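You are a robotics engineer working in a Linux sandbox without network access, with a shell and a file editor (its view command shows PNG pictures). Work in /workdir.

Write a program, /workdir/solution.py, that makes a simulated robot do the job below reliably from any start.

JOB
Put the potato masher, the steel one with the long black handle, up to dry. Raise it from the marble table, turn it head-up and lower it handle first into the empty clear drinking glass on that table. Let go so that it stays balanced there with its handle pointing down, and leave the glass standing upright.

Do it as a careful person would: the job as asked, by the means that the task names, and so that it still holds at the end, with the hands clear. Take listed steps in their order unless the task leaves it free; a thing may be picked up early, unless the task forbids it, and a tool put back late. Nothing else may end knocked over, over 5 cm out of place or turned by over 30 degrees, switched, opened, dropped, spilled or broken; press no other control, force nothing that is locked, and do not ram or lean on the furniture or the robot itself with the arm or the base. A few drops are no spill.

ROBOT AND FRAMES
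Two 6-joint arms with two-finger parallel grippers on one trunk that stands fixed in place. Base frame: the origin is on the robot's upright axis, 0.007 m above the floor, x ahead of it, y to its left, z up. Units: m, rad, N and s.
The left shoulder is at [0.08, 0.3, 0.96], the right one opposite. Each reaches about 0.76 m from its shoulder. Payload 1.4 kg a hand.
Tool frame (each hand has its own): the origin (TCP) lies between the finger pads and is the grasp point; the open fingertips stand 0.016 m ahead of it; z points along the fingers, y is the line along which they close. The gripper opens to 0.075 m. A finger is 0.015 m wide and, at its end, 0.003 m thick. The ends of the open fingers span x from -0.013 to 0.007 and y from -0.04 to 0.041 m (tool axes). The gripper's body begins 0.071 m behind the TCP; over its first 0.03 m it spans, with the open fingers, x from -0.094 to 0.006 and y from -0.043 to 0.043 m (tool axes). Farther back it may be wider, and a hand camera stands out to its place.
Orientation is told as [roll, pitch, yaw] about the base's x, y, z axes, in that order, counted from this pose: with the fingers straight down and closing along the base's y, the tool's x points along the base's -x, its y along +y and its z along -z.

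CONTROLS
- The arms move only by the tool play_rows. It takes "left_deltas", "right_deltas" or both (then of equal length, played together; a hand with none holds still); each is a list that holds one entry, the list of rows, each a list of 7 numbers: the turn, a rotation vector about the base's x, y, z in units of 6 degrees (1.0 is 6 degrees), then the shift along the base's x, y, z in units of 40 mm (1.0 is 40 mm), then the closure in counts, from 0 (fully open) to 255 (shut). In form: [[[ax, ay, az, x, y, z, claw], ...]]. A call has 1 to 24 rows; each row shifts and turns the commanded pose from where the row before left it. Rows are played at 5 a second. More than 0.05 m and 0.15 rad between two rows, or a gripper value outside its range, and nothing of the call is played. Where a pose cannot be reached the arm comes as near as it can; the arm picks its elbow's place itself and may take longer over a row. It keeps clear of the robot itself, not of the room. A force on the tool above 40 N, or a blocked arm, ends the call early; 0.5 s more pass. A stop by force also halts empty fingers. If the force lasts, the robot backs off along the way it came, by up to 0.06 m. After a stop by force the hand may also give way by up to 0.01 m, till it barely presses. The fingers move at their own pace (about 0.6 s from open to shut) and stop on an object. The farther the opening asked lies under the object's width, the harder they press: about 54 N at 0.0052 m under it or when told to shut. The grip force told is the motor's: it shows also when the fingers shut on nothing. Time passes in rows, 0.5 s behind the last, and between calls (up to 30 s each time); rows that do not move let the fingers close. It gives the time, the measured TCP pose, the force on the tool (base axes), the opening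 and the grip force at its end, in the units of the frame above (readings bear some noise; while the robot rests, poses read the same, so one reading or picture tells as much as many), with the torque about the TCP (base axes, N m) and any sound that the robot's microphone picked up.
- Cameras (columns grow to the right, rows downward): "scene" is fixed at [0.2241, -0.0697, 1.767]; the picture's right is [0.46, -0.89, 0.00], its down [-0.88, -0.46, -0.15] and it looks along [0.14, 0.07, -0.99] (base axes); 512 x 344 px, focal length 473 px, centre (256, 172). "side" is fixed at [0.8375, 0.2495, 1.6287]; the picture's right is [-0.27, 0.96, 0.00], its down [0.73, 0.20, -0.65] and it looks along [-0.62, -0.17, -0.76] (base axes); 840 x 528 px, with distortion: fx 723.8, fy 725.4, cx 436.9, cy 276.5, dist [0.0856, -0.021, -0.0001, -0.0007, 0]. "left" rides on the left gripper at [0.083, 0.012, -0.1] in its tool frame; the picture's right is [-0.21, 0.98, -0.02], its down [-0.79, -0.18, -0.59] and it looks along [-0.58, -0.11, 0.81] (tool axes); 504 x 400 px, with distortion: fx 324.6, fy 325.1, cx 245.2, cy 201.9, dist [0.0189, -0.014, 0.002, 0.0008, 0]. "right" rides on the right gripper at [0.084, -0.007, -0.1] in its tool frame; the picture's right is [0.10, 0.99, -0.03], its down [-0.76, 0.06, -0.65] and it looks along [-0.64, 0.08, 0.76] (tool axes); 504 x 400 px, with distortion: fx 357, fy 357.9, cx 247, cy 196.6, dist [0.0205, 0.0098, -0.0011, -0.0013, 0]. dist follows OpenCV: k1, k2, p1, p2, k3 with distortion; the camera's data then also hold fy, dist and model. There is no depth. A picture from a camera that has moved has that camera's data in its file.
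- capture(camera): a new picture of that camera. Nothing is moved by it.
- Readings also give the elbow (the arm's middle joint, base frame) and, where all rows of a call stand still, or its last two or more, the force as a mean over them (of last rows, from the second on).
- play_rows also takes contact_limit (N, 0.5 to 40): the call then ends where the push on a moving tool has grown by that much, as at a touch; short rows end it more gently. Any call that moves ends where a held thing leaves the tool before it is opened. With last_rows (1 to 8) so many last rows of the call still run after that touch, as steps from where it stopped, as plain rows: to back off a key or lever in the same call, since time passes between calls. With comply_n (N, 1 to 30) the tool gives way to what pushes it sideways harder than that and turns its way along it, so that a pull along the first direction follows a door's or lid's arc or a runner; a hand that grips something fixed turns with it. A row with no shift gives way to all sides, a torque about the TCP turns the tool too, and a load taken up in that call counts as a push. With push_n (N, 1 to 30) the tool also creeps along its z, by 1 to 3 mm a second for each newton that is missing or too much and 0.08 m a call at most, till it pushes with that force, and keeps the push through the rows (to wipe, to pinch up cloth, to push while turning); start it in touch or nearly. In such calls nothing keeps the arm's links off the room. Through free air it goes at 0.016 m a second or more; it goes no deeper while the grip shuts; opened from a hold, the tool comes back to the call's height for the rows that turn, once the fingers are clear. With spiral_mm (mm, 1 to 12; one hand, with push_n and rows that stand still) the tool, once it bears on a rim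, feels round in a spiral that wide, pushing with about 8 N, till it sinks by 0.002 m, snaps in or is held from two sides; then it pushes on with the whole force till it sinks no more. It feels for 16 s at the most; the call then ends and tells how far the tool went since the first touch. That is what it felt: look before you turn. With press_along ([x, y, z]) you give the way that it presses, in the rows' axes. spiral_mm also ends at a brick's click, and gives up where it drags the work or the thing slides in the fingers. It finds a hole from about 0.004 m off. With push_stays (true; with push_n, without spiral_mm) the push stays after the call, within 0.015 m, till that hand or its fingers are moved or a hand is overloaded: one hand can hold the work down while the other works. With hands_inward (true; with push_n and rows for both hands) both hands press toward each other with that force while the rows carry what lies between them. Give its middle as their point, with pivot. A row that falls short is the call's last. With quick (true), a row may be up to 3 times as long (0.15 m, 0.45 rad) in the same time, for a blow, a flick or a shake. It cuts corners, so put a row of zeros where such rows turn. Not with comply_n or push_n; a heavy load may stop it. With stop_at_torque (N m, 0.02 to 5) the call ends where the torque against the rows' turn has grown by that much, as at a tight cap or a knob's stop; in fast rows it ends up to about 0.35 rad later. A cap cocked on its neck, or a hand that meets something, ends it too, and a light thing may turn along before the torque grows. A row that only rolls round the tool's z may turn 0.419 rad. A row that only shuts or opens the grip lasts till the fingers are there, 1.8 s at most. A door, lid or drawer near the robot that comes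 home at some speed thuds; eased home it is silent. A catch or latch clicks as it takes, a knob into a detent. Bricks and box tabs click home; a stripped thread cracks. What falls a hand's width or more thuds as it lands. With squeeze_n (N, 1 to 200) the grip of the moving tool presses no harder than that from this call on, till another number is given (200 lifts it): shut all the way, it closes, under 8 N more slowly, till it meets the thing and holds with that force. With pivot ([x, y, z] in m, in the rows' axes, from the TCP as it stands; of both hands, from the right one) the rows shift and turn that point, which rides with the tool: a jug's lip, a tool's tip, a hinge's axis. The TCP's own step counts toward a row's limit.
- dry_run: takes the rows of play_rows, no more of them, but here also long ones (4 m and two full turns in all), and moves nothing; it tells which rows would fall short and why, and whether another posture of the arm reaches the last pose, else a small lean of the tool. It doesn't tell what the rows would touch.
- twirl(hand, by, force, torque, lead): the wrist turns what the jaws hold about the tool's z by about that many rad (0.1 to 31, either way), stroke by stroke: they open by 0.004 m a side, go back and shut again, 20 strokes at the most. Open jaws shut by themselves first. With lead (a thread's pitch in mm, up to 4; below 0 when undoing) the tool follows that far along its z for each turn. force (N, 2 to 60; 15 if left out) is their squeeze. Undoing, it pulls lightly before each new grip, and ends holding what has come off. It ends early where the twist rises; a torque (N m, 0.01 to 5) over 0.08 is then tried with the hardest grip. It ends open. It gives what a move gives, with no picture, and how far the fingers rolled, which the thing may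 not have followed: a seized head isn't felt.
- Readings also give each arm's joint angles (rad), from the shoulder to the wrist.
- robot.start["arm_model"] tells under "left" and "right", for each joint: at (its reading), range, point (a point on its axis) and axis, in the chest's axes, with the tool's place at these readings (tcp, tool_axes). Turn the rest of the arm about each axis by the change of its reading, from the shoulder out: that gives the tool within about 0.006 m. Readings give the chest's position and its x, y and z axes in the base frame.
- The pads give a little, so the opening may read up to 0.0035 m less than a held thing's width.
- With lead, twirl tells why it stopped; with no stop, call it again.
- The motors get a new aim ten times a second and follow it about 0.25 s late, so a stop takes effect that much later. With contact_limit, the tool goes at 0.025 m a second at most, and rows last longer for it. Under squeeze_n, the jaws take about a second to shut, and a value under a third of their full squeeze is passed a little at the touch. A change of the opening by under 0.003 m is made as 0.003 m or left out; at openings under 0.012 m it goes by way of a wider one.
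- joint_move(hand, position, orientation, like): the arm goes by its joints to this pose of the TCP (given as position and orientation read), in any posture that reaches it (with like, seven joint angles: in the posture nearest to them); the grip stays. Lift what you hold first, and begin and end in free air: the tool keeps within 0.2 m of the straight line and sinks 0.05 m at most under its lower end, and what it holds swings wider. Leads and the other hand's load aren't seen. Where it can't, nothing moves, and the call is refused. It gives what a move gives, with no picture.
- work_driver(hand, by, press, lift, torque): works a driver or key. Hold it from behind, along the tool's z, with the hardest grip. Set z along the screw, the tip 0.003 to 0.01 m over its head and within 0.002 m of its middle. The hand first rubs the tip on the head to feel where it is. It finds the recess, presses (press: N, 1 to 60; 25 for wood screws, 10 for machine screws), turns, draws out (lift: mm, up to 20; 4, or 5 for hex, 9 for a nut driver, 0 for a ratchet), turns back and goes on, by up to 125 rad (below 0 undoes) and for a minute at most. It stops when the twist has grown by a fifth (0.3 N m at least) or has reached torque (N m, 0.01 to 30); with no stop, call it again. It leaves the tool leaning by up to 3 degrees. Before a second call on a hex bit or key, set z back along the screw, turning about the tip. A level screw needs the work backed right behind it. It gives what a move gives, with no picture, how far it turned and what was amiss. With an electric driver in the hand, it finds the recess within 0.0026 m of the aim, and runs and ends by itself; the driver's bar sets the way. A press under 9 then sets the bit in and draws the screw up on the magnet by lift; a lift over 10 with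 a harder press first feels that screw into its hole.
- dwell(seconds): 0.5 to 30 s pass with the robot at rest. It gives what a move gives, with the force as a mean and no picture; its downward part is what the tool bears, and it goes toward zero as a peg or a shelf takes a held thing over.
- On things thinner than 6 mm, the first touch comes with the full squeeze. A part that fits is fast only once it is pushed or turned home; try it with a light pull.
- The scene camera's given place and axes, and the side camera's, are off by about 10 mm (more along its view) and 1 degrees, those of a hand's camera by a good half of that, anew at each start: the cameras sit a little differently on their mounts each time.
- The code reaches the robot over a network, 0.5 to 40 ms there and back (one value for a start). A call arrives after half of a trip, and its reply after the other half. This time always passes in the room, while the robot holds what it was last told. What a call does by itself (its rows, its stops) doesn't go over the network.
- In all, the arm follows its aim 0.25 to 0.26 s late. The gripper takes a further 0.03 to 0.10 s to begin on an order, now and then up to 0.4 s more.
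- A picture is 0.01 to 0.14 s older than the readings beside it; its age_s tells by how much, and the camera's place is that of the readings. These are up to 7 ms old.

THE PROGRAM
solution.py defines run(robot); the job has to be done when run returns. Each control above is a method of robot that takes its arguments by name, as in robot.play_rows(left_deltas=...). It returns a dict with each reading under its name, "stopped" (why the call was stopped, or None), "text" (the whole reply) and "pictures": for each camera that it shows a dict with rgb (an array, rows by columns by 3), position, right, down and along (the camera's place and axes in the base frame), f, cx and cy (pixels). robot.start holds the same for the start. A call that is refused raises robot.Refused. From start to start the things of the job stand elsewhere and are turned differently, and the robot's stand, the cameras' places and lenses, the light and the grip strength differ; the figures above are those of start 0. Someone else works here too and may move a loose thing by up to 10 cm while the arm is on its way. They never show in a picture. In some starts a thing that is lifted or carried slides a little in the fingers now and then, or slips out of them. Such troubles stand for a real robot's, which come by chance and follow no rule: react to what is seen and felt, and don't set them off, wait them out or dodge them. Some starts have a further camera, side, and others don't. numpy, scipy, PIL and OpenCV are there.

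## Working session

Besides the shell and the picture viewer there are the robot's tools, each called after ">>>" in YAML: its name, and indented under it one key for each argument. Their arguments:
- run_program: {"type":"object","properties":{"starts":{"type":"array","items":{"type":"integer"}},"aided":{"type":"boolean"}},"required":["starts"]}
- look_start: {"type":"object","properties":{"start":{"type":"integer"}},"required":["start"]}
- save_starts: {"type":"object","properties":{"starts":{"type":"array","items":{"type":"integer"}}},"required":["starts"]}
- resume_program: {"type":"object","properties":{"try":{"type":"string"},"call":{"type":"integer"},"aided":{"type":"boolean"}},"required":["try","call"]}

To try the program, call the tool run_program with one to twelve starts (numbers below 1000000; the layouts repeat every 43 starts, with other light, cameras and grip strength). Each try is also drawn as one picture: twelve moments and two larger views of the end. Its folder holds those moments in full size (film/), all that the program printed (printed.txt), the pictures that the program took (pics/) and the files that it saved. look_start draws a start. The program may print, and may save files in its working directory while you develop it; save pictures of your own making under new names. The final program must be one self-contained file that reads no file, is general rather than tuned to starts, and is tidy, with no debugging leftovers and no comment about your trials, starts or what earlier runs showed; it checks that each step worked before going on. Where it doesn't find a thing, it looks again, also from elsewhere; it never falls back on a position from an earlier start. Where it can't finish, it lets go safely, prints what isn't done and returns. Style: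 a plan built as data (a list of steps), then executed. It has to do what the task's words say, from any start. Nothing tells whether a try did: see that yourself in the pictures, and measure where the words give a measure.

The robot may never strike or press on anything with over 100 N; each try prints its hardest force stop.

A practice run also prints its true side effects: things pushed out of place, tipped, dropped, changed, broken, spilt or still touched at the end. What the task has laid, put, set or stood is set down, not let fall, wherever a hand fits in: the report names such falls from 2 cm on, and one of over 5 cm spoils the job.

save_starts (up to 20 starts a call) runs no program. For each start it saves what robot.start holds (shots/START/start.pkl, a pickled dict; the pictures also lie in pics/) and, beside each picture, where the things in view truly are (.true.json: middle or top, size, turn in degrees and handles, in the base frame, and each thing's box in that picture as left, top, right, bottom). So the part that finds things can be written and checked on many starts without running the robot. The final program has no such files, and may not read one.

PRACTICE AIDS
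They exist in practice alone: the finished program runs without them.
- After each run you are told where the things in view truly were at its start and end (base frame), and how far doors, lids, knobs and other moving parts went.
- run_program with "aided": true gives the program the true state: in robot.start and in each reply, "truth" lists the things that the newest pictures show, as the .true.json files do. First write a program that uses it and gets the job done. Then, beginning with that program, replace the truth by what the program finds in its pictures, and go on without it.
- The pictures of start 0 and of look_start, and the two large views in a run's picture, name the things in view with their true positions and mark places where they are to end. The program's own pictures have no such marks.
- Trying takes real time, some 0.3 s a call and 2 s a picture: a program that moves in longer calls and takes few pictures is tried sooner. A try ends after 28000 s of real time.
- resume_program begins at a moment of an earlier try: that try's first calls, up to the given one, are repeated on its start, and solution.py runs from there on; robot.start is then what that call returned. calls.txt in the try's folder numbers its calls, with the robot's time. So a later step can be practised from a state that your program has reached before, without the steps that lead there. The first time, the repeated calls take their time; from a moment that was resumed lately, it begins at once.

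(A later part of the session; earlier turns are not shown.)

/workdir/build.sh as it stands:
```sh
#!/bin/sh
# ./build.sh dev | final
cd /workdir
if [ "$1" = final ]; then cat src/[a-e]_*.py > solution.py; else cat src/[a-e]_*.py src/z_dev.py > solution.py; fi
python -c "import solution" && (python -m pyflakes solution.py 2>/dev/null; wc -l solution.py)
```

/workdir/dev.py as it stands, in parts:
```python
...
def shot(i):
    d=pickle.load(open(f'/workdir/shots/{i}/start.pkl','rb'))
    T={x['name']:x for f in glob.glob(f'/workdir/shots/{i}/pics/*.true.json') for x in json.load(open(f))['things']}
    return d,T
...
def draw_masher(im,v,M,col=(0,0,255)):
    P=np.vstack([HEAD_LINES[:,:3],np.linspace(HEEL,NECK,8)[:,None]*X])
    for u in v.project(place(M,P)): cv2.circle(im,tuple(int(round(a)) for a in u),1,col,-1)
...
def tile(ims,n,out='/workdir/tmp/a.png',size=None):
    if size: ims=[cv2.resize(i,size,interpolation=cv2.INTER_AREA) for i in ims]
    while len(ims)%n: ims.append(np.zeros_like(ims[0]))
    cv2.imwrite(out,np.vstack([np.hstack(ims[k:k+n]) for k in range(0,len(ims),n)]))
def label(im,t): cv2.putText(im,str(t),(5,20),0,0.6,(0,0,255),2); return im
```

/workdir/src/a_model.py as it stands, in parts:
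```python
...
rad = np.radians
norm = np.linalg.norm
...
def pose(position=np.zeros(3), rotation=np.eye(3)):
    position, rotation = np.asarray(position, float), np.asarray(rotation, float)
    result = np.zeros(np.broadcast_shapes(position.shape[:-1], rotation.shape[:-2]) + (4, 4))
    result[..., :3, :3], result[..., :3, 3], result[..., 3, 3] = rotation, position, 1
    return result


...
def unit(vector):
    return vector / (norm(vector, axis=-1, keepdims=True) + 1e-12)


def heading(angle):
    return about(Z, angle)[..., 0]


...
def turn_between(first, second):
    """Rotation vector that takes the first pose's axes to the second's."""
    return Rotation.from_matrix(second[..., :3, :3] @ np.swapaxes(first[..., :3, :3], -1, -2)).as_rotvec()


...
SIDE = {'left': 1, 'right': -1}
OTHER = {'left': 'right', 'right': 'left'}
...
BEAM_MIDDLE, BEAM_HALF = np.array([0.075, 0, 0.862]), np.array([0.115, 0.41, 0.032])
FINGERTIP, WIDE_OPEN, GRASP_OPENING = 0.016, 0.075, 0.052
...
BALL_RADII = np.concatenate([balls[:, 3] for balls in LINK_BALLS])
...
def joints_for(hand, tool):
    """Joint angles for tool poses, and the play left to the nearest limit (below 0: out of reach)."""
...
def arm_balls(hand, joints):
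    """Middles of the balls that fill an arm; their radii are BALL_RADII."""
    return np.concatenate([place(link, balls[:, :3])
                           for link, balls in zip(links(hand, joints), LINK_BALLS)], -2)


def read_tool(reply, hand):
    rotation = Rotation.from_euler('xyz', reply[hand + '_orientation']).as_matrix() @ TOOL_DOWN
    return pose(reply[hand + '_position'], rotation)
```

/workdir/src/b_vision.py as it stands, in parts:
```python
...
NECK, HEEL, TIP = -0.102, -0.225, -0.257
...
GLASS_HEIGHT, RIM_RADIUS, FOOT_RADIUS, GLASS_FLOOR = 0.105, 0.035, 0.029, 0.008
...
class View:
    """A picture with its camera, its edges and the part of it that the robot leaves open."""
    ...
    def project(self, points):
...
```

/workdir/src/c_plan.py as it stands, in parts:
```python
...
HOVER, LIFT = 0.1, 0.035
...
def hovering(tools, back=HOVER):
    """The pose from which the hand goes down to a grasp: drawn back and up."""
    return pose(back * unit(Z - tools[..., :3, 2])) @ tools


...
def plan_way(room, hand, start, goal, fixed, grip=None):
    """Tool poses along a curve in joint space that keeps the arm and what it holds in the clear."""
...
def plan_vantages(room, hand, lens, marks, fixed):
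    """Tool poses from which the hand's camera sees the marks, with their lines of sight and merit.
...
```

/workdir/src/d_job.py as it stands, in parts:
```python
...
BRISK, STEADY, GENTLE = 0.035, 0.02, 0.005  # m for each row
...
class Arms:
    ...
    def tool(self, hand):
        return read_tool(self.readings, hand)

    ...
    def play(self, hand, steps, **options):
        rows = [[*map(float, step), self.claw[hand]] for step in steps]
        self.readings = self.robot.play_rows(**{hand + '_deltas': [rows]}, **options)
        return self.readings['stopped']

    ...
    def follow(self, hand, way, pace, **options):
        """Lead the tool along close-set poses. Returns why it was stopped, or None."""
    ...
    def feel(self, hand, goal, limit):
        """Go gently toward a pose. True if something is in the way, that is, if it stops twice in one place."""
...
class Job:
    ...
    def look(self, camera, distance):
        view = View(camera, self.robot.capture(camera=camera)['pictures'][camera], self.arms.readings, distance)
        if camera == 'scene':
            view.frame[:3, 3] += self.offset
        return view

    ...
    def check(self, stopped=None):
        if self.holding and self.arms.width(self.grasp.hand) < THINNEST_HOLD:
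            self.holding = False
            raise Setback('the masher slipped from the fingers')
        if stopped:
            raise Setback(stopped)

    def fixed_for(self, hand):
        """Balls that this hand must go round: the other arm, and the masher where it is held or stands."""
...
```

```bash
cd /workdir && cat >> dev.py <<'E'
def load(run):
    L=pickle.load(open(glob.glob(f'/workdir/runs/{run}/log.pkl')[0],'rb'))
    for e in L:
        if e['kind']=='cap': e['pic']['rgb']=cv2.imdecode(e['pic']['rgb'],1)
    return L
def view_of(e):
    return View(e['camera'],e['pic'],e['readings'],1. if e['camera'] in('scene','side') else .2 if e['tag']=='approach' else .3)
def annotated(e):
    v=view_of(e); im=e['pic']['rgb'][...,::-1].copy(); im=cv2.convertScaleAbs(im,alpha=200/max(np.percentile(im,90),60))
    cv2.drawContours(im,cv2.findContours((v.open<.5).astype(np.uint8),cv2.RETR_LIST,cv2.CHAIN_APPROX_NONE)[0],-1,(0,200,200),1)
    if e['camera'] in SIDE:
        if e.get('masher'): draw_masher(im,v,max(e['masher'],key=lambda m:m[1])[0])
        if e.get('glass') and e['glass'][0][0]: 
            o=heading(np.linspace(0,6.28,24)); g=e['glass'][0][0][0][0]
            for u in v.project(np.vstack([g+o*FOOT_RADIUS,g+o*RIM_RADIUS+Z*GLASS_HEIGHT])): cv2.circle(im,tuple(int(round(a)) for a in u),1,(255,0,0),-1)
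    return label(im,f"{e['n']} {e['tag']}")
E
cat > show.py <<'E'
exec(open('/workdir/dev.py').read())
ims=[]
for a in sys.argv[2:]:
    run,ns=a.split(':'); L={e['n']:e for e in load(run) if e['kind']=='cap'}
    for n in ns.split(','):
        if '-' in n: lo,hi=map(int,n.split('-')); ims+=[annotated(L[k]) for k in L if lo<=k<=hi]
        elif n.isdigit(): ims.append(annotated(L[int(n)]))
        else: ims+=[annotated(e) for e in L.values() if e['tag']==n]
tile(ims,int(sys.argv[1]),size=(441,350))
E
cat > calls.py <<'E'
exec(open('/workdir/dev.py').read())
L=pickle.load(open(f'/workdir/runs/{sys.argv[1]}/log.pkl','rb')); lo,hi=map(int,sys.argv[2:4]); prev=None
for e in L:
    if e['kind']!='play_rows': continue
    o=e['out']; h='left' if 'left_deltas' in e['kw'] else 'right'; r=np.array(e['kw'][h+'_deltas'][0])
    if lo<=e['n']<=hi and prev:
        A,B=read_tool(prev,h),read_tool(o,h)
        print(e['n'],e['tag'],h[0],len(r),'cmd',(r[:,3:6].sum(0)*40).round().astype(int),(r[:,:3].sum(0)*6).round(1),'did',((B-A)[:3,3]*1e3).round().astype(int),np.degrees(turn_between(A,B)).round(1),'z',B[2,3],'F',o[h+'_contact_force'],'w',o[h+'_width'],(o['stopped'] or '')[11:18])
    prev=o
E
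head -40 runs/008_start0/printed.txt; python calls.py 008_start0 14 48; python show.py 4 008_start0:5-34 008_start16:28 008_start0:181-182
```

```text
[0 t=0] free_hands
[0 t=0] clear_view
[2 t=5] survey
   lying 0.86
   glass [([396, -50, 767], 0.87), ([295, -9, 758], 0.44)]
   glass [([389, -74, 745], 0.64), ([389, -75, 745], 0.58)]
[5 t=10] approach
   masher [387  96 781] yaw -93 left at [0 0] tilt 10 roll 0 skew 0 ease 0.93 direct
   fit 0.74 [0.6  0.91] moved [18 -8 -8]
   fit 0.19 [0.2  0.25] moved [ 1 15  1]
Could not bring a hand over the masher: the masher is not where it was.
[11 t=20] free_hands
[11 t=20] clear_view
[14 t=27] survey
   lying 0.85
   glass [([413, -58, 758], 0.86), ([304, -6, 753], 0.45)]
[15 t=27] approach
   masher [329 135 773] yaw -91 left at [0 0] tilt 10 roll 0 skew 0 ease 1.00 direct
   fit 0.69 [0.49 0.91] moved [-6 -1  5]
   fit 0.61 [0.36 0.85] moved [-1  1 -3]
[20 t=34] take
   touch 4
   width 0.0025 54.6
[26 t=42] upend
   ! 27 stopped in row 4 (left hand): the held thing left the tool; the commanded pose is now the measured one
Could not turn it head-up: the masher slipped from the fingers.
[27 t=44] free_hands
[27 t=44] clear_view
[29 t=48] survey
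   lying 0.86
   glass [([406, -59, 763], 0.87), ([437, -124, 749], 0.45)]
[30 t=48] approach
   masher [328 116 775] yaw -91 left at [0 0] tilt 10 roll 0 skew 0 ease 1.00 direct
   fit 0.69 [0.54 0.86] moved [ 1  1 -5]
   fit 0.61 [0.36 0.86] moved [1 0 1]
[35 t=56] take
   touch 8
   width 0.0025 54.0
[41 t=64] upend
[44 t=73] centre
14 clear_view l 3 cmd [0 0 0] [0. 0. 0.] did [0 0 0] [0. 0. 0.] z 1.0327 F [0.3, 0.7, 0.8] w 0.075 
16 approach l 13 cmd [ 125 -353 -166] [-19.3  33.2 -55.5] did [ 123 -356 -167] [-22.2  37.2 -51.3] z 0.866 F [2.3, -0.1, -0.8] w 0.075 
18 approach l 3 cmd [0 0 0] [0. 0. 0.] did [0 0 0] [-0.1  0.1 -0.1] z 0.8659 F [-1.4, 1.4, 0.0] w 0.0521 
19 approach l 2 cmd [ -9   0 -38] [0.1 0.3 0.6] did [ -5   1 -37] [ 0.1 -0.2  0.5] z 0.8291 F [-1.6, 2.5, 1.5] w 0.0521 
21 take l 4 cmd [ -9  -2 -34] [ 0.1  0.5 -0.4] did [-10  -1 -35] [-0.   0.8 -0.1] z 0.7944 F [-3.2, 1.4, 1.7] w 0.0521 
22 take l 11 cmd [  0   0 -55] [0. 0. 0.] did [  1   0 -21] [ 0.1 -0.1 -0. ] z 0.773 F [0.8, -0.5, 1.3] w 0.0521 row 7 (
23 take l 7 cmd [ -1   0 -33] [-0.1  0.1  0. ] did [-1  1  0] [0.1 0.2 0.1] z 0.7733 F [-0.5, 1.3, 0.1] w 0.0521 row 3 (
24 take l 3 cmd [0 0 0] [0. 0. 0.] did [0 0 0] [0.4 0.1 0.2] z 0.7732 F [0.0, -0.7, 0.3] w 0.0025 
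25 take l 4 cmd [ 0  0 35] [0. 0. 0.] did [ 0  0 27] [-0.3  0.4 -0.1] z 0.8 F [-1.9, 0.1, -3.4] w 0.0047 
26 take l 1 cmd [0 0 8] [ 0.3 -0.4  0.1] did [ 0 -1  9] [ 0.1 -0.4 -0.1] z 0.8089 F [-2.1, 2.0, -1.5] w 0.0031 
27 upend l 15 cmd [  76 -150  190] [-32.8 -35.1  17.8] did [ 13 -29  61] [-4.3 -5.6  5.9] z 0.8703 F [-1.0, 1.8, -1.4] w 0.0 row 4 (
28 clear_view l 14 cmd [-125  381  152] [ 21.6 -25.4  51.2] did [-123  384  152] [ 25.1 -29.2  47.5] z 1.0228 F [2.4, -1.8, -0.6] w 0.0 
29 clear_view l 3 cmd [0 0 0] [0. 0. 0.] did [0 0 0] [0.1 0.1 0.1] z 1.0226 F [2.0, 0.3, 2.0] w 0.0747 
31 approach l 14 cmd [ 127 -369 -153] [-19.   32.6 -55.9] did [ 123 -368 -152] [-22.1  37.2 -51.7] z 0.8703 F [-5.7, 3.0, -0.5] w 0.0747 
33 approach l 3 cmd [0 0 0] [0. 0. 0.] did [ 1 -1  0] [ 0.1  0.2 -0. ] z 0.8699 F [-3.4, 2.1, 0.1] w 0.0518 
34 approach l 3 cmd [  0  -2 -51] [-0.1 -0.2  0.2] did [  4  -3 -48] [-0.2 -0.7  0.4] z 0.822 F [-0.1, 1.3, 1.4] w 0.0518 
36 take l 4 cmd [ -8  -1 -30] [0.1 0.5 0.2] did [ -8  -2 -30] [-0.1  0.4 -0. ] z 0.7923 F [-0.4, 1.4, 0.7] w 0.0518 
37 take l 12 cmd [  0   0 -57] [0. 0. 0.] did [  1   0 -19] [-0.  -0.1  0. ] z 0.7731 F [0.8, 0.4, 0.2] w 0.0518 row 6 (
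38 take l 8 cmd [ -1   0 -37] [0.  0.1 0. ] did [0 1 0] [0.1 0.2 0.1] z 0.7732 F [1.0, -0.5, 0.1] w 0.0518 row 3 (
39 take l 3 cmd [0 0 0] [0. 0. 0.] did [-2  1  1] [0.3 0.3 0.4] z 0.7741 F [-0.4, -0.4, 1.4] w 0.0025 
40 take l 4 cmd [ 0  0 35] [0. 0. 0.] did [ 0 -2 26] [-0.3  0.1 -0.2] z 0.7999 F [0.3, 0.7, -3.9] w 0.0025 
41 take l 1 cmd [0 2 9] [ 0.3 -0.1  0.2] did [0 0 9] [ 0.1  0.1 -0. ] z 0.8086 F [2.4, -0.8, -4.0] w 0.0025 
42 upend l 17 cmd [  64 -121  192] [-31.7 -45.9  17.4] did [  64 -119  190] [-24.9 -47.   19.8] z 0.9989 F [4.0, -2.3, 0.2] w 0.0025 
43 upend l 17 cmd [ 16 -53 161] [-55.2 -10.2  -2.2] did [ 17 -54 163] [-55.7  -5.1   3.2] z 1.1621 F [-4.3, 1.1, -0.8] w 0.0025 
44 upend l 2 cmd [-1  0  0] [-1.6 -1.2 -0.6] did [ 0 -1 -1] [-1.5 -1.2 -0.5] z 1.1614 F [-0.7, -0.6, 1.1] w 0.0025 
45 centre r 15 cmd [ 92 307 123] [83.2  9.1 -9.9] did [ 92 307 117] [ 77.9   9.9 -27.3] z 1.1346 F [-2.4, -0.1, -4.2] w 0.075 
47 centre r 15 cmd [-11 -58 -63] [-35.5 -65.7  64.2] did [-13 -56 -58] [-32.4 -64.8  65.5] z 1.0767 F [-1.8, 2.2, -2.1] w 0.075 
48 centre r 14 cmd [ 69 -68 -16] [-37.2 -51.8  66. ] did [ 68 -66 -16] [-35.1 -52.7  66.7] z 1.061 F [-1.4, 1.0, -2.1] w 0.075 
```

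View /workdir/tmp/a.png

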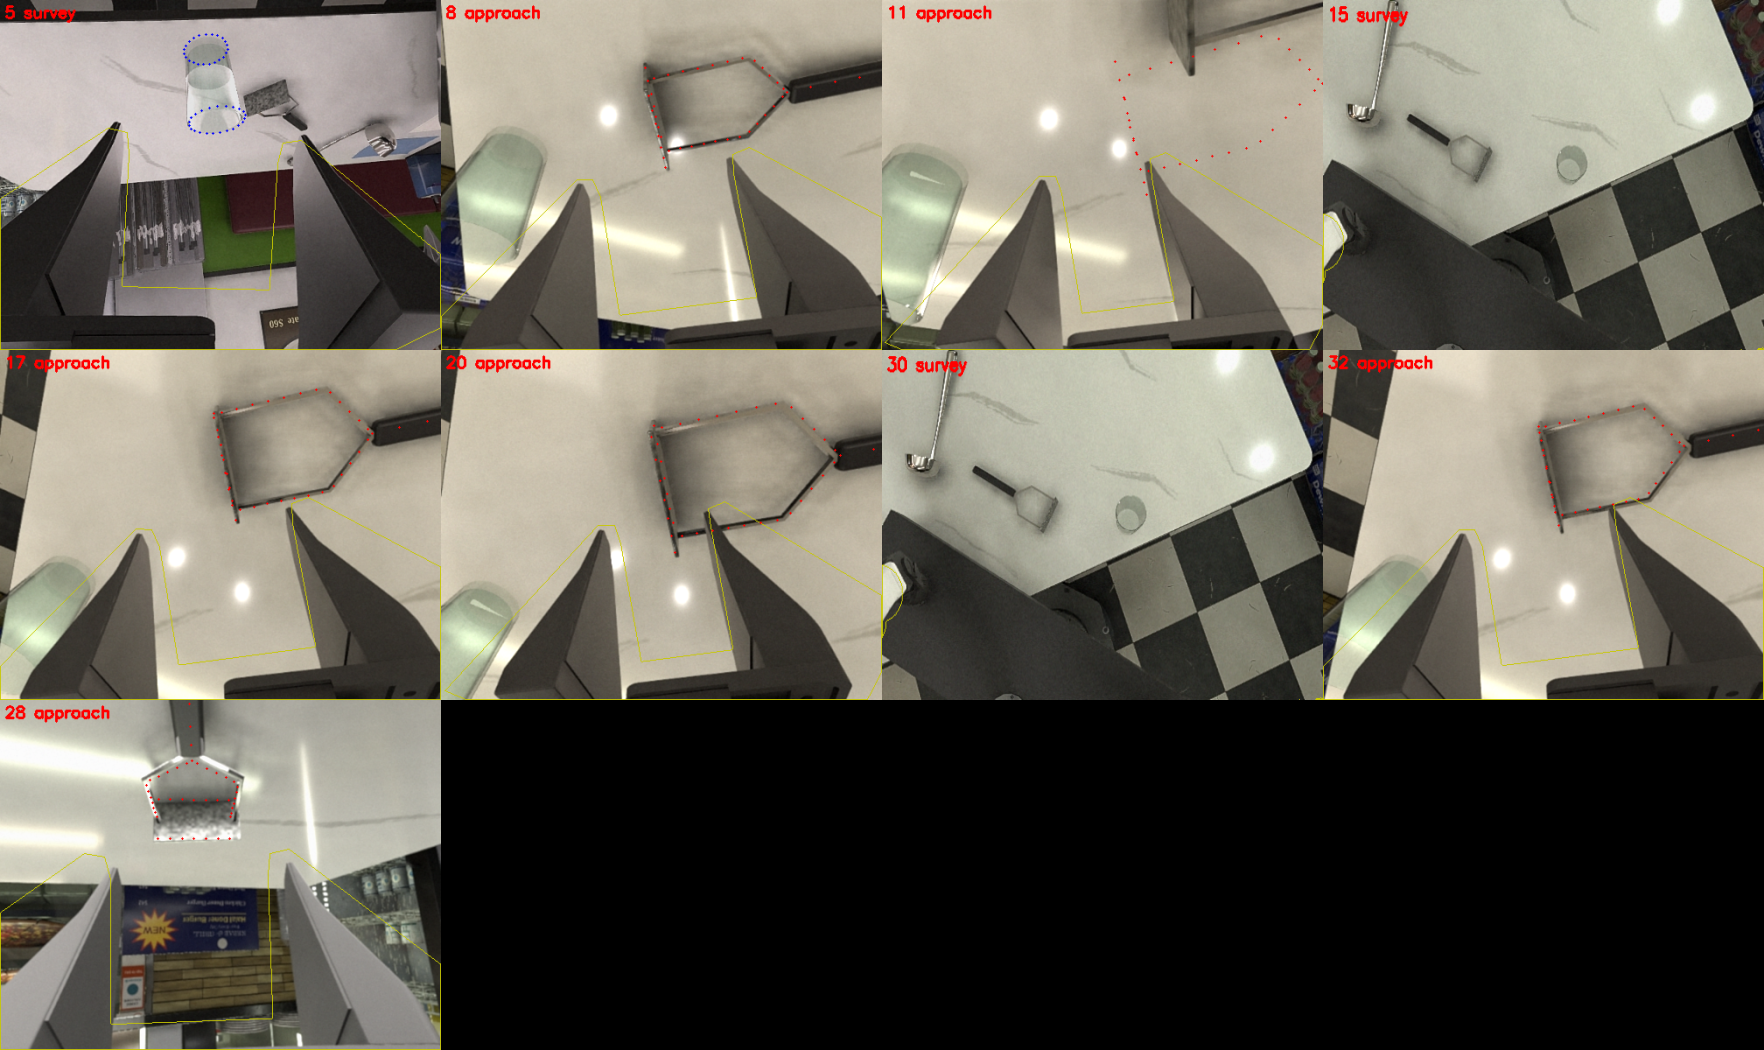

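```bash
cd /workdir && python calls.py 008_start0 150 161; python calls.py 008_start0 176 194;  python show.py 4 008_start0:46-52 008_start0:170-182
```

```text
150 centre r 14 cmd [ -5 -58 -55] [-35.4 -62.7  58.5] did [ -8 -56 -53] [-32.3 -62.1  59.6] z 1.0807 F [-2.1, 2.9, -2.0] w 0.075 
151 centre r 14 cmd [ 72 -72 -11] [-38.8 -51.8  65.7] did [ 72 -71 -11] [-36.3 -52.8  66.4] z 1.0701 F [-1.3, 1.2, 0.2] w 0.075 
153 centre l 1 cmd [4 3 0] [-0.2  0.   0.5] did [1 1 2] [-0.2 -0.2  0.3] z 1.1753 F [1.0, -1.8, -2.0] w 0.0025 
154 enter l 17 cmd [  3   2 -82] [0.  0.2 0.2] did [ 0  0 -9] [0.9 0.9 0. ] z 1.1666 F [-2.6, 1.2, -1.0] w 0.0025 row 3 (
155 enter l 15 cmd [  3   2 -73] [-0.8 -0.7  0.2] did [  0   0 -14] [ 1.2  1.7 -0.1] z 1.1528 F [-1.4, 1.2, -1.8] w 0.0025 row 3 (
156 enter l 12 cmd [  3   1 -59] [-2.1 -2.4  0.3] did [ -1   0 -11] [ 1.1  1.3 -0. ] z 1.1421 F [-2.1, -0.1, -1.1] w 0.0025 row 3 (
157 enter l 10 cmd [  4   1 -49] [-3.2 -3.8  0.3] did [ -1   1 -14] [ 1.5  1.5 -0.1] z 1.1284 F [-1.6, 0.7, -1.5] w 0.0025 row 3 (
158 enter l 8 cmd [  4   0 -35] [-4.6 -5.2  0.4] did [ -1   0 -12] [ 1.2  1.6 -0.1] z 1.1163 F [-1.1, 0.4, -1.1] w 0.0025 row 3 (
159 enter l 10 cmd [  5   0 -23] [-5.8 -6.8  0.5] did [-2  0 -7] [ 0.7  0.6 -0. ] z 1.1095 F [-2.1, 1.4, -1.5] w 0.0025 row 3 (
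160 enter l 11 cmd [  6   0 -16] [-6.5 -7.4  0.5] did [  0   0 -11] [ 0.6  0.6 -0. ] z 1.0982 F [-1.0, -0.2, -1.6] w 0.0025 row 3 (
161 centre l 8 cmd [ 0  0 71] [0. 0. 0.] did [ 3 -2 63] [ 0.3  0.5 -0.1] z 1.1615 F [-0.3, 0.1, -3.9] w 0.0025 
177 enter l 17 cmd [  0   2 -80] [-0.   0.1 -0. ] did [  0   2 -80] [0. 0. 0.] z 1.0895 F [-0.5, 0.3, 2.0] w 0.0025 
178 enter r 14 cmd [-34  55 -54] [ 35.1  61.5 -56.1] did [-31  51 -53] [ 32.3  59.4 -57.9] z 1.0144 F [-0.4, 0.7, 0.9] w 0.075 
179 enter r 13 cmd [27 39  1] [ 22.1  68.  -43.5] did [25 39 -2] [ 20.4  68.2 -45. ] z 1.0123 F [-4.8, 3.9, -0.7] w 0.075 
181 enter r 24 cmd [-160   13   12] [-59.8 -72.7 123.4] did [-159   13   12] [-50.2 -86.4 117.1] z 1.0248 F [0.2, -2.4, -2.3] w 0.075 
182 enter r 24 cmd [-13 204  11] [-95.9 -67.8  90.8] did [-5 77 47] [-34.6 -30.9  57.6] z 1.0715 F [14.5, -9.9, 1.8] w 0.075 
183 enter r 15 cmd [  24 -277  -16] [ 33.8   0.2 -89.9] did [  11 -260  -25] [ 40.7  -4.2 -84.1] z 1.0469 F [-0.7, 2.9, 3.0] w 0.075 
184 enter r 14 cmd [   2 -107  -34] [ 34.  -31.1 -76.8] did [   2 -105  -38] [ 37.9 -24.5 -75.6] z 1.0092 F [-0.4, 2.6, -3.7] w 0.075 
185 enter l 8 cmd [ 0  0 79] [0. 0. 0.] did [ 3 -2 64] [0.6 0.8 0. ] z 1.154 F [-0.4, 0.1, -4.9] w 0.0025 
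186 enter l 2 cmd [-3  2 15] [-0.6 -0.8 -0. ] did [-1  2 15] [-0.5 -0.5  0. ] z 1.1685 F [1.5, -0.7, -2.4] w 0.0025 
187 enter l 16 cmd [  32   70 -189] [48.9 25.9 -4.7] did [  26   76 -171] [48.1 21.5 -0.3] z 0.9974 F [2.2, 0.6, -0.7] w 0.0025 
188 enter l 16 cmd [-109   83 -179] [ 25.2  39.4 -28.2] did [-101   79 -173] [ 22.1  34.1 -33.9] z 0.824 F [-4.3, 2.4, -0.1] w 0.0025 
189 enter l 18 cmd [  0   0 -88] [0. 0. 0.] did [ -1   0 -28] [ 0.3  0.1 -0.3] z 0.7956 F [0.7, 0.2, -0.8] w 0.0025 row 8 (
190 enter l 12 cmd [  1   0 -60] [-0.3 -0.1  0.3] did [ 0  1 -1] [-0.  -0.1  0.1] z 0.7946 F [0.0, -0.5, 0.3] w 0.0025 row 3 (
191 enter l 3 cmd [0 0 0] [0. 0. 0.] did [-1  0 -1] [-0.1 -0.1  0. ] z 0.7933 F [1.9, -1.5, -0.9] w 0.0524 
192 enter l 6 cmd [ 8  7 99] [0. 0. 0.] did [ 5  5 95] [ 0.3  0.7 -0.1] z 0.8884 F [-1.2, -0.8, -2.8] w 0.0524 
193 enter l 14 cmd [-132  372  134] [ 21.5 -30.6  55.4] did [-128  371  139] [ 24.8 -35.4  50.9] z 1.0275 F [3.2, 1.6, 3.5] w 0.0524 
194 enter l 3 cmd [0 0 0] [0. 0. 0.] did [0 0 0] [-0.1  0.1 -0.1] z 1.0275 F [0.6, 0.3, -0.3] w 0.075 
```

View /workdir/tmp/a.png

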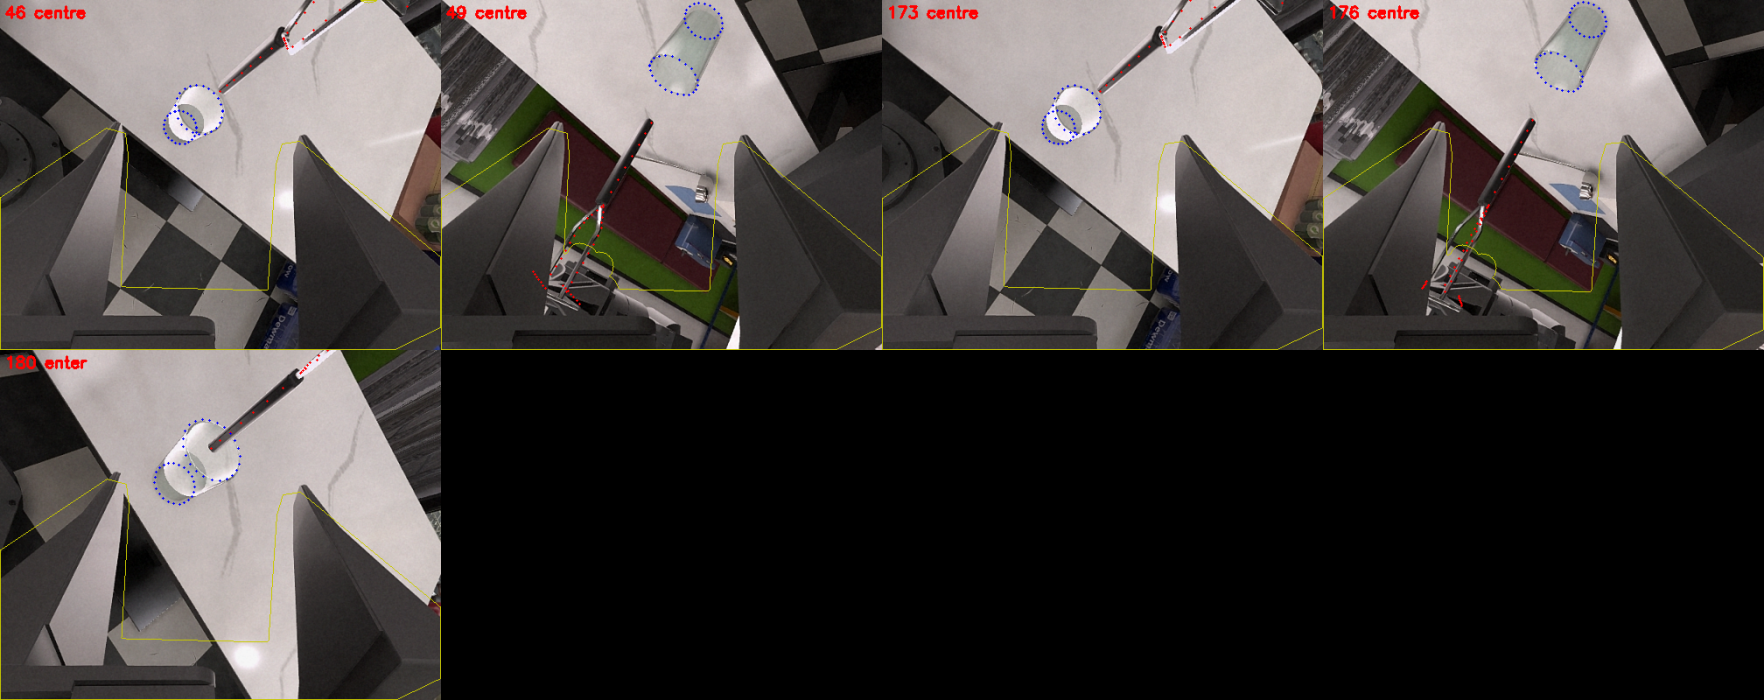

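```bash
cd /workdir && python - <<'E'
exec(open('/workdir/dev.py').read())
L=pickle.load(open('runs/008_start0/log.pkl','rb'))
for e in L:
    if e['kind']=='play_rows' and 'reach' in e['out']['text']:
        o=e['out']; h='left' if 'left_deltas' in e['kw'] else 'right'; q=joints_for(h,read_tool(o,h))[0]; B=arm_balls(h,q)
        D=norm(B[9:,None]-B[None,:9],axis=-1)-BALL_RADII[9:,None]-BALL_RADII[:9]
        O=arm_balls(OTHER[h],joints_for(OTHER[h],read_tool(o,OTHER[h]))[0]); E=norm(B[:,None]-O[None],axis=-1)-BALL_RADII[:,None]-BALL_RADII
        print(e['n'],h,q,read_tool(o,h)[:3,3],'self',D.min(0),'other',E.min(),np.unravel_index(E.argmin(),E.shape),o['right_contact_force'],o['left_contact_force'],[l for l in o['text'].split('\n') if 'reach' in l][0][60:])
for i in range(33):
    d,T=shot(i); print(np.round(d['pictures']['side']['position'],2),np.round(d['pictures']['scene']['position'],2),end='; ')
E
```

```text
102 right [ 1.652  0.018  2.082  1.318 -0.864 -1.502] [ 0.196 -0.065  1.01 ] self [ 0.096  0.136  0.166  0.138  0.088  0.028 -0.012 -0.02  -0.03 ] other 0.07721779591560746 (np.int64(13), np.int64(13)) [12.4, -15.7, -2.6] [-0.1, 0.3, 2.1] ow 20 (row 20: the arm would meet the robot's body; short by 0.005 m and 0.035 rad)
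144 right [ 1.678 -0.107  1.825  1.269 -0.713 -1.258] [ 0.172 -0.03   1.073] self [ 0.147  0.157  0.169  0.141  0.09   0.029 -0.013 -0.021 -0.03 ] other 0.061592481081151555 (np.int64(27), np.int64(13)) [10.9, -3.0, 4.5] [0.5, 0.4, 0.5] ow 16 (row 16: the arm would meet the robot's body; short by 0.005 m and 0.105 rad)
182 right [ 1.676 -0.283  1.992  1.343 -0.799 -0.865] [ 0.182 -0.102  1.071] self [ 0.103  0.123  0.118  0.097  0.07   0.026 -0.013 -0.021 -0.03 ] other 0.046690798694097695 (np.int64(27), np.int64(13)) [14.5, -9.9, 1.8] [0.1, -0.6, 0.9] ow 13 (row 13: the arm would meet the robot's body; short by 0.01 m and 0.122 rad)
[0.84 0.25 1.63] [ 0.22 -0.07  1.77]; [ 0.98 -0.66  1.66] [0.28 0.15 1.72]; [ 0.95 -0.2   1.5 ] [0.14 0.17 1.74]; [ 0.12 -0.45  1.62] [0.24 0.35 1.92]; [0.94 0.11 1.57] [0.13 0.04 1.7 ]; [0.98 0.22 1.47] [ 0.34 -0.06  1.75]; [0.9  0.51 1.36] [0.23 0.18 1.72]; [ 0.91 -0.72  1.64] [0.3  0.07 1.77]; [ 0.75 -0.55  1.36] [ 0.26 -0.17  1.72]; [0.92 0.37 1.41] [0.2  0.04 1.73]; [ 1.26 -0.35  1.6 ] [0.33 0.01 1.73]; [0.29 0.5  1.54] [ 0.72 -0.08  1.7 ]; [ 0.89 -0.31  1.64] [ 0.12 -0.    1.75]; [0.69 0.69 1.59] [0.29 0.16 1.83]; [0.02 0.65 1.91] [0.35 0.09 1.83]; [1.02 0.32 1.42] [ 0.56 -0.18  1.73]; [0.93 0.25 1.47] [0.19 0.19 1.66]; [ 0.76 -0.41  1.56] [0.24 0.07 1.71]; [ 1.1  -0.7   1.67] [0.48 0.19 1.74]; [ 0.64 -0.5   1.53] [ 0.14 -0.09  1.71]; [ 0.98 -0.37  1.43] [0.15 0.01 1.72]; [ 1.49 -0.02  1.57] [0.43 0.07 1.81]; [0.86 0.34 1.6 ] [0.2  0.19 1.73]; [0.92 0.09 1.59] [ 0.2  -0.01  1.77]; [ 0.09 -0.35  1.67] [0.37 0.28 1.92]; [1.01 0.44 1.39] [ 0.17 -0.04  1.7 ]; [ 0.13 -0.65  1.85] [0.59 0.22 1.81]; [0.86 0.3  1.55] [0.16 0.07 1.72]; [1.32 0.44 1.54] [0.22 0.05 1.7 ]; [1.18 0.46 1.76] [ 0.74 -0.08  1.71]; [ 0.95 -0.51  1.88] [0.09 0.05 1.74];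 [1.05 0.71 1.61] [0.22 0.08 1.7 ]; [ 0.17 -0.67  1.91] [0.21 0.04 1.76]; 
```

```bash
cd /workdir && cat > ed.py <<'E'
import glob
def sub(old,new,end=None):
    """replace old (or the stretch from old up to end) in the one source file that has it"""
    hits=[f for f in sorted(glob.glob('/workdir/src/*.py')) if old in open(f).read()]
    assert len(hits)==1,(hits,old)
    s=open(hits[0]).read(); assert s.count(old)==1,(s.count(old),old)
    i=s.index(old); j=s.index(end,i) if end else i+len(old)
    open(hits[0],'w').write(s[:i]+new+s[j:])
E
python - <<'E'
from ed import sub
sub("JOINT_LOW = np.array([-2.0,","JOINT_LOW = np.array([-1.4,"); sub("JOINT_HIGH = np.array([2.0,","JOINT_HIGH = np.array([1.4,")
sub("FINGERTIP, WIDE_OPEN,","POST_MIDDLE, POST_RADIUS = np.array([-0.02, 0]), 0.04\nFINGERTIP, WIDE_OPEN,")
sub(" - BEAM_HALF, -1, 0))]"," - BEAM_HALF, -1, 0)),\n                norm(middles[..., :2] - POST_MIDDLE, axis=-1) - POST_RADIUS]")
sub("def hovering",'''def hovering(tools, height=HOVER):
    """The tool drawn back along its fingers till it is this much higher."""
    return tools @ pose(height * Z / np.minimum(tools[..., 2, 2:3], -0.7))


''',"def rate_grasps")
sub("HOVER, LIFT = 0.1, 0.035","HOVER, LIFT = 0.095, 0.035")
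sub("    def feel(self",'''    def feel(self, hand, goal, pace):
        """Go toward a pose step by step. True if the tool comes to bear on something.

        The force reading is mostly friction, so a touch is told by the soft arm no longer following.
        """
        start = self.tool(hand)
        shift = (goal - start)[:3, 3]
        count = int(norm(shift) / pace) + 1
        step, pace = np.hstack([turn_between(start, goal) / ROW_TURN, shift / ROW_SHIFT]) / count, norm(shift) / count
        lag, slack = 0, 0.018
        for _ in range(count):
            before = self.tool(hand)
            stopped = self.play(hand, [step])
            gone = (self.tool(hand) - before)[:3, 3] @ unit(shift)
            lag, slack = (0, 0.006) if gone > 0.45 * pace else (lag + pace - gone, slack)
            if stopped or lag > slack:
                self.play(hand, [-0.6 * lag / pace * step])
                return True
        return False


''',"# ---------------------------------------------------------------- the job")
sub("way[1:]) / rad(6), np.diff(way[:, :3, 3], axis=0) / 0.04])","way[1:]) / ROW_TURN, np.diff(way[:, :3, 3], axis=0) / ROW_SHIFT])")
sub("BRISK, STEADY, GENTLE = 0.035, 0.02, 0.005  # m for each row","ROW_TURN, ROW_SHIFT = rad(6), 0.04  # the units of a row\nBRISK, STEADY, GENTLE = 0.035, 0.02, 0.005  # the way gone in a row")
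sub("self.arms.feel(hand, goal, 4)","self.arms.feel(hand, goal, GENTLE)")
sub("goal[2, 3] = height - 0.03","goal[2, 3] = height - 0.04")
sub("self.route[1], 4)","self.route[1], 2 * GENTLE)")
sub("        merit = merit - norm(tools[:, :3, 3]",'''        joints = joints_for(hand, tools)[0]
        apart = np.full(len(tools), rad(40))
        for _ in range(count):
            if not (apart > rad(14)).any():
                return
            effort = norm(joints - joints_for(hand, self.arms.tool(hand))[0], axis=1)
            best = np.argmax(np.where(apart > rad(14), merit + 3 * apart - 0.3 * effort, -np.inf))
            apart = np.minimum(apart, np.arccos(np.clip(sights @ sights[best], -1, 1)))
            try:
                way = plan_way(self.room, hand, self.arms.tool(hand), tools[best], self.fixed_for(hand))
            except Setback:
                continue
            self.check(self.arms.follow(hand, way, BRISK))
            yield self.look(hand, 0.3)

''',"    def overviews")
sub("        if handle < 0.55 if along < NECK else head < 0.42:","        if head < 0.45 and (handle < 0.55 or along > NECK):")
sub("approach, 0.055), STEADY","approach, 0.05), STEADY")
sub("def plan_vantages(room, hand, lens, marks, fixed):","def plan_vantages(room, hand, lens, marks, fixed):")
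sub("    finally: pickle.dump(_LOG, open('log.pkl', 'wb'))","""    finally:
        pickle.dump(_LOG, open('log.pkl', 'wb')); open('trace.txt', 'w').write('\\n'.join(_OUT) + '\\n')
_OUT = []; _print = print
def print(*a):
    t = ' '.join(map(str, a)); _OUT.append(t)
    if t[0] not in ' [': _print(t[:110])""")
E
./build.sh dev
```

```text
1295 solution.py
```

>>> run_program:
  starts: [0,16,17]
  aided: true

```text
start 0: the program ran to its end; ended at 89 s after 68 calls; force stops 0; side effects: none; picture: runs/009_start0/film.png
truly, at the start (base frame, m): potato masher middle [0.409, 0.219, 0.765], turned -93.0 degrees; juice glass middle [0.416, -0.058, 0.805], turned -179.0 degrees; ladle middle [0.398, 0.489, 0.796], turned -162.0 degrees; paper napkin middle [0.111, 0.6, 0.753], its own corners [[0.097, 0.712, 0.754], [-0.001, 0.586, 0.753], [0.125, 0.488, 0.753], [0.223, 0.614, 0.753]], 100% lying open
truly, at the end (base frame, m): potato masher middle [0.437, -0.084, 0.876], turned -51.0 degrees; juice glass middle [0.416, -0.058, 0.805], turned -179.0 degrees; ladle middle [0.398, 0.489, 0.796], turned -162.0 degrees; paper napkin middle [0.111, 0.6, 0.753], its own corners [[0.097, 0.712, 0.754], [-0.001, 0.586, 0.753], [0.125, 0.488, 0.753], [0.223, 0.614, 0.753]], 100% lying open; wiping cloth middle [0.276, 0.733, 0.753], its own corners [[0.244, 0.854, 0.756], [0.153, 0.739, 0.754], [0.306, 0.616, 0.754], [0.398, 0.732, 0.754]], 100% lying open; banknote middle [-0.021, 0.661, 0.753], its own corners [[-0.102, 0.682, 0.753], [0.012, 0.584, 0.753], [0.06, 0.64, 0.753], [-0.054, 0.738, 0.753]], 100% lying open; banknote middle [0.037, 0.729, 0.753], its own corners [[-0.045, 0.744, 0.753], [0.075, 0.655, 0.753], [0.12, 0.714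, 0.753], [-0.001, 0.804, 0.753]], 100% lying open
Done: the masher stands handle down in the glass.

start 16: the program ran to its end; ended at 164 s after 129 calls; force stops 0; side effects: none; picture: runs/009_start16/film.png
truly, at the start (base frame, m): potato masher middle [0.596, 0.018, 0.762], turned -31.0 degrees; juice glass middle [0.461, -0.119, 0.803], turned 92.0 degrees; ladle middle [0.553, 0.331, 0.794], turned 164.0 degrees; paper napkin middle [0.208, 0.532, 0.75], its own corners [[0.208, 0.645, 0.751], [0.095, 0.532, 0.751], [0.207, 0.419, 0.75], [0.321, 0.532, 0.75]], 100% lying open
truly, at the end (base frame, m): potato masher middle [0.488, -0.137, 0.873], turned -34.0 degrees; juice glass middle [0.46, -0.119, 0.803], turned 94.0 degrees; paper napkin middle [0.208, 0.532, 0.75], its own corners [[0.208, 0.645, 0.751], [0.095, 0.532, 0.751], [0.207, 0.419, 0.75], [0.321, 0.532, 0.75]], 100% lying open; ladle middle [0.553, 0.331, 0.794], turned 164.0 degrees
Done: the masher stands handle down in the glass.

start 17: the program ran to its end; ended at 920 s after 602 calls; force stops 0; side effects: none; picture: runs/009_start17/film.png
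truly, at the start (base frame, m): potato masher middle [0.48, -0.122, 0.77], turned 156.0 degrees; juice glass middle [0.691, 0.137, 0.81], turned -99.0 degrees; ladle middle [0.334, -0.32, 0.801], turned 55.0 degrees
truly, at the end (base frame, m): potato masher middle [0.466, -0.086, 0.77], turned 145.0 degrees; juice glass middle [0.691, 0.137, 0.81], turned -99.0 degrees; wiping cloth middle [0.329, -0.693, 0.759], its own corners [[0.266, -0.802, 0.761], [0.413, -0.784, 0.759], [0.389, -0.589, 0.759], [0.242, -0.607, 0.759]], 100% lying open; ladle middle [0.334, -0.32, 0.801], turned 55.0 degrees
Could not centre its handle over the glass: the handle and the glass are not to be seen together.
Could not centre its handle over the glass: the handle and the glass are not to be seen together.
Could not centre its handle over the glass: the handle and the glass are not to be seen together.
Could not centre its handle over the glass: the handle does not come to rest over the glass.
Could not centre its handle over the glass: the handle and the glass are not to be seen together.
Could not lower the handle into the glass: the handle is not in the glass.
Could not centre its handle over the glass: the handle and the glass are not to be seen together.
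Could not lower the handle into the glass: the handle is not in the glass.
Could not lower the handle into the glass: the handle is not in the glass.
Not done: lower the handle into the glass; set it on the floor of the glass; let go; see that it stands in the
```

```bash
cd /workdir && ls && ls runs | tail -20 && wc -l src/*.py && cat build.sh && cat ed.py && cat dev.py && cat show.py
```

```text
build.sh
calls.py
cam.py
dev.py
ed.py
exp
kin.py
mont.py
montage.py
pics
reach.py
runs
shots
show.py
solution.py
src
start0
survey.py
tmp
003_start0
004_start0
004_start15
004_start23
004_start5
005_start0
005_start15
005_start23
005_start5
006_start0
006_start15
006_start23
006_start5
007_start5
008_start0
008_start16
009_start0
009_start16
009_start17
  160 src/a_model.py
  308 src/b_vision.py
  258 src/c_plan.py
  442 src/d_job.py
   54 src/e_run.py
   73 src/z_dev.py
 1295 total
#!/bin/sh
# ./build.sh dev | final
cd /workdir
if [ "$1" = final ]; then cat src/[a-e]_*.py > solution.py; else cat src/[a-e]_*.py src/z_dev.py > solution.py; fi
python -c "import solution" && (python -m pyflakes solution.py 2>/dev/null; wc -l solution.py)
import glob
def sub(old,new,end=None):
    """replace old (or the stretch from old up to end) in the one source file that has it"""
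    hits=[f for f in sorted(glob.glob('/workdir/src/*.py')) if old in open(f).read()]
    assert len(hits)==1,(hits,old)
    s=open(hits[0]).read(); assert s.count(old)==1,(s.count(old),old)
    i=s.index(old); j=s.index(end,i) if end else i+len(old)
    open(hits[0],'w').write(s[:i]+new+s[j:])
import pickle,json,glob,time,sys,os
src=''.join(open(f).read() for f in sorted(glob.glob('/workdir/src/[a-e]_*.py')))
exec(compile(src,'core','exec'))
np.set_printoptions(precision=3,suppress=True,linewidth=200)
def shot(i):
    d=pickle.load(open(f'/workdir/shots/{i}/start.pkl','rb'))
    T={x['name']:x for f in glob.glob(f'/workdir/shots/{i}/pics/*.true.json') for x in json.load(open(f))['things']}
    return d,T
def true_masher(m):
    return pose(m['centre'],about(Z,rad(m['yaw']))@about(Y,-rad(m['tilt'])))@pose(.128*X)
def true_glass(g): return np.array([*g['centre'][:2],g['foot_top_z'][0]])
def draw_masher(im,v,M,col=(0,0,255)):
    P=np.vstack([HEAD_LINES[:,:3],np.linspace(HEEL,NECK,8)[:,None]*X])
    for u in v.project(place(M,P)): cv2.circle(im,tuple(int(round(a)) for a in u),1,col,-1)
def draw_glass(im,v,g,col=(255,0,0)):
    o=heading(np.linspace(0,6.28,24))
    for u in v.project(np.vstack([g+o*FOOT_RADIUS,g+o*RIM_RADIUS+Z*GLASS_HEIGHT])): cv2.circle(im,tuple(int(round(a)) for a in u),0,col,-1)
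def tile(ims,n,out='/workdir/tmp/a.png',size=None):
    if size: ims=[cv2.resize(i,size,interpolation=cv2.INTER_AREA) for i in ims]
    while len(ims)%n: ims.append(np.zeros_like(ims[0]))
    cv2.imwrite(out,np.vstack([np.hstack(ims[k:k+n]) for k in range(0,len(ims),n)]))
def label(im,t): cv2.putText(im,str(t),(5,20),0,0.6,(0,0,255),2); return im
def load(run):
    L=pickle.load(open(glob.glob(f'/workdir/runs/{run}/log.pkl')[0],'rb'))
    for e in L:
        if e['kind']=='cap': e['pic']['rgb']=cv2.imdecode(e['pic']['rgb'],1)
    return L
def view_of(e):
    return View(e['camera'],e['pic'],e['readings'],1. if e['camera'] in('scene','side') else .2 if e['tag']=='approach' else .3)
def annotated(e):
    v=view_of(e); im=e['pic']['rgb'][...,::-1].copy(); im=cv2.convertScaleAbs(im,alpha=200/max(np.percentile(im,90),60))
    cv2.drawContours(im,cv2.findContours((v.open<.5).astype(np.uint8),cv2.RETR_LIST,cv2.CHAIN_APPROX_NONE)[0],-1,(0,200,200),1)
    if e['camera'] in SIDE:
        if e.get('masher'): draw_masher(im,v,max(e['masher'],key=lambda m:m[1])[0])
        if e.get('glass') and e['glass'][0][0]: 
            o=heading(np.linspace(0,6.28,24)); g=e['glass'][0][0][0][0]
            for u in v.project(np.vstack([g+o*FOOT_RADIUS,g+o*RIM_RADIUS+Z*GLASS_HEIGHT])): cv2.circle(im,tuple(int(round(a)) for a in u),1,(255,0,0),-1)
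    return label(im,f"{e['n']} {e['tag']}")
exec(open('/workdir/dev.py').read())
ims=[]
for a in sys.argv[2:]:
    run,ns=a.split(':'); L={e['n']:e for e in load(run) if e['kind']=='cap'}
    for n in ns.split(','):
        if '-' in n: lo,hi=map(int,n.split('-')); ims+=[annotated(L[k]) for k in L if lo<=k<=hi]
        elif n.isdigit(): ims.append(annotated(L[int(n)]))
        else: ims+=[annotated(e) for e in L.values() if e['tag']==n]
tile(ims,int(sys.argv[1]),size=(441,350))
```

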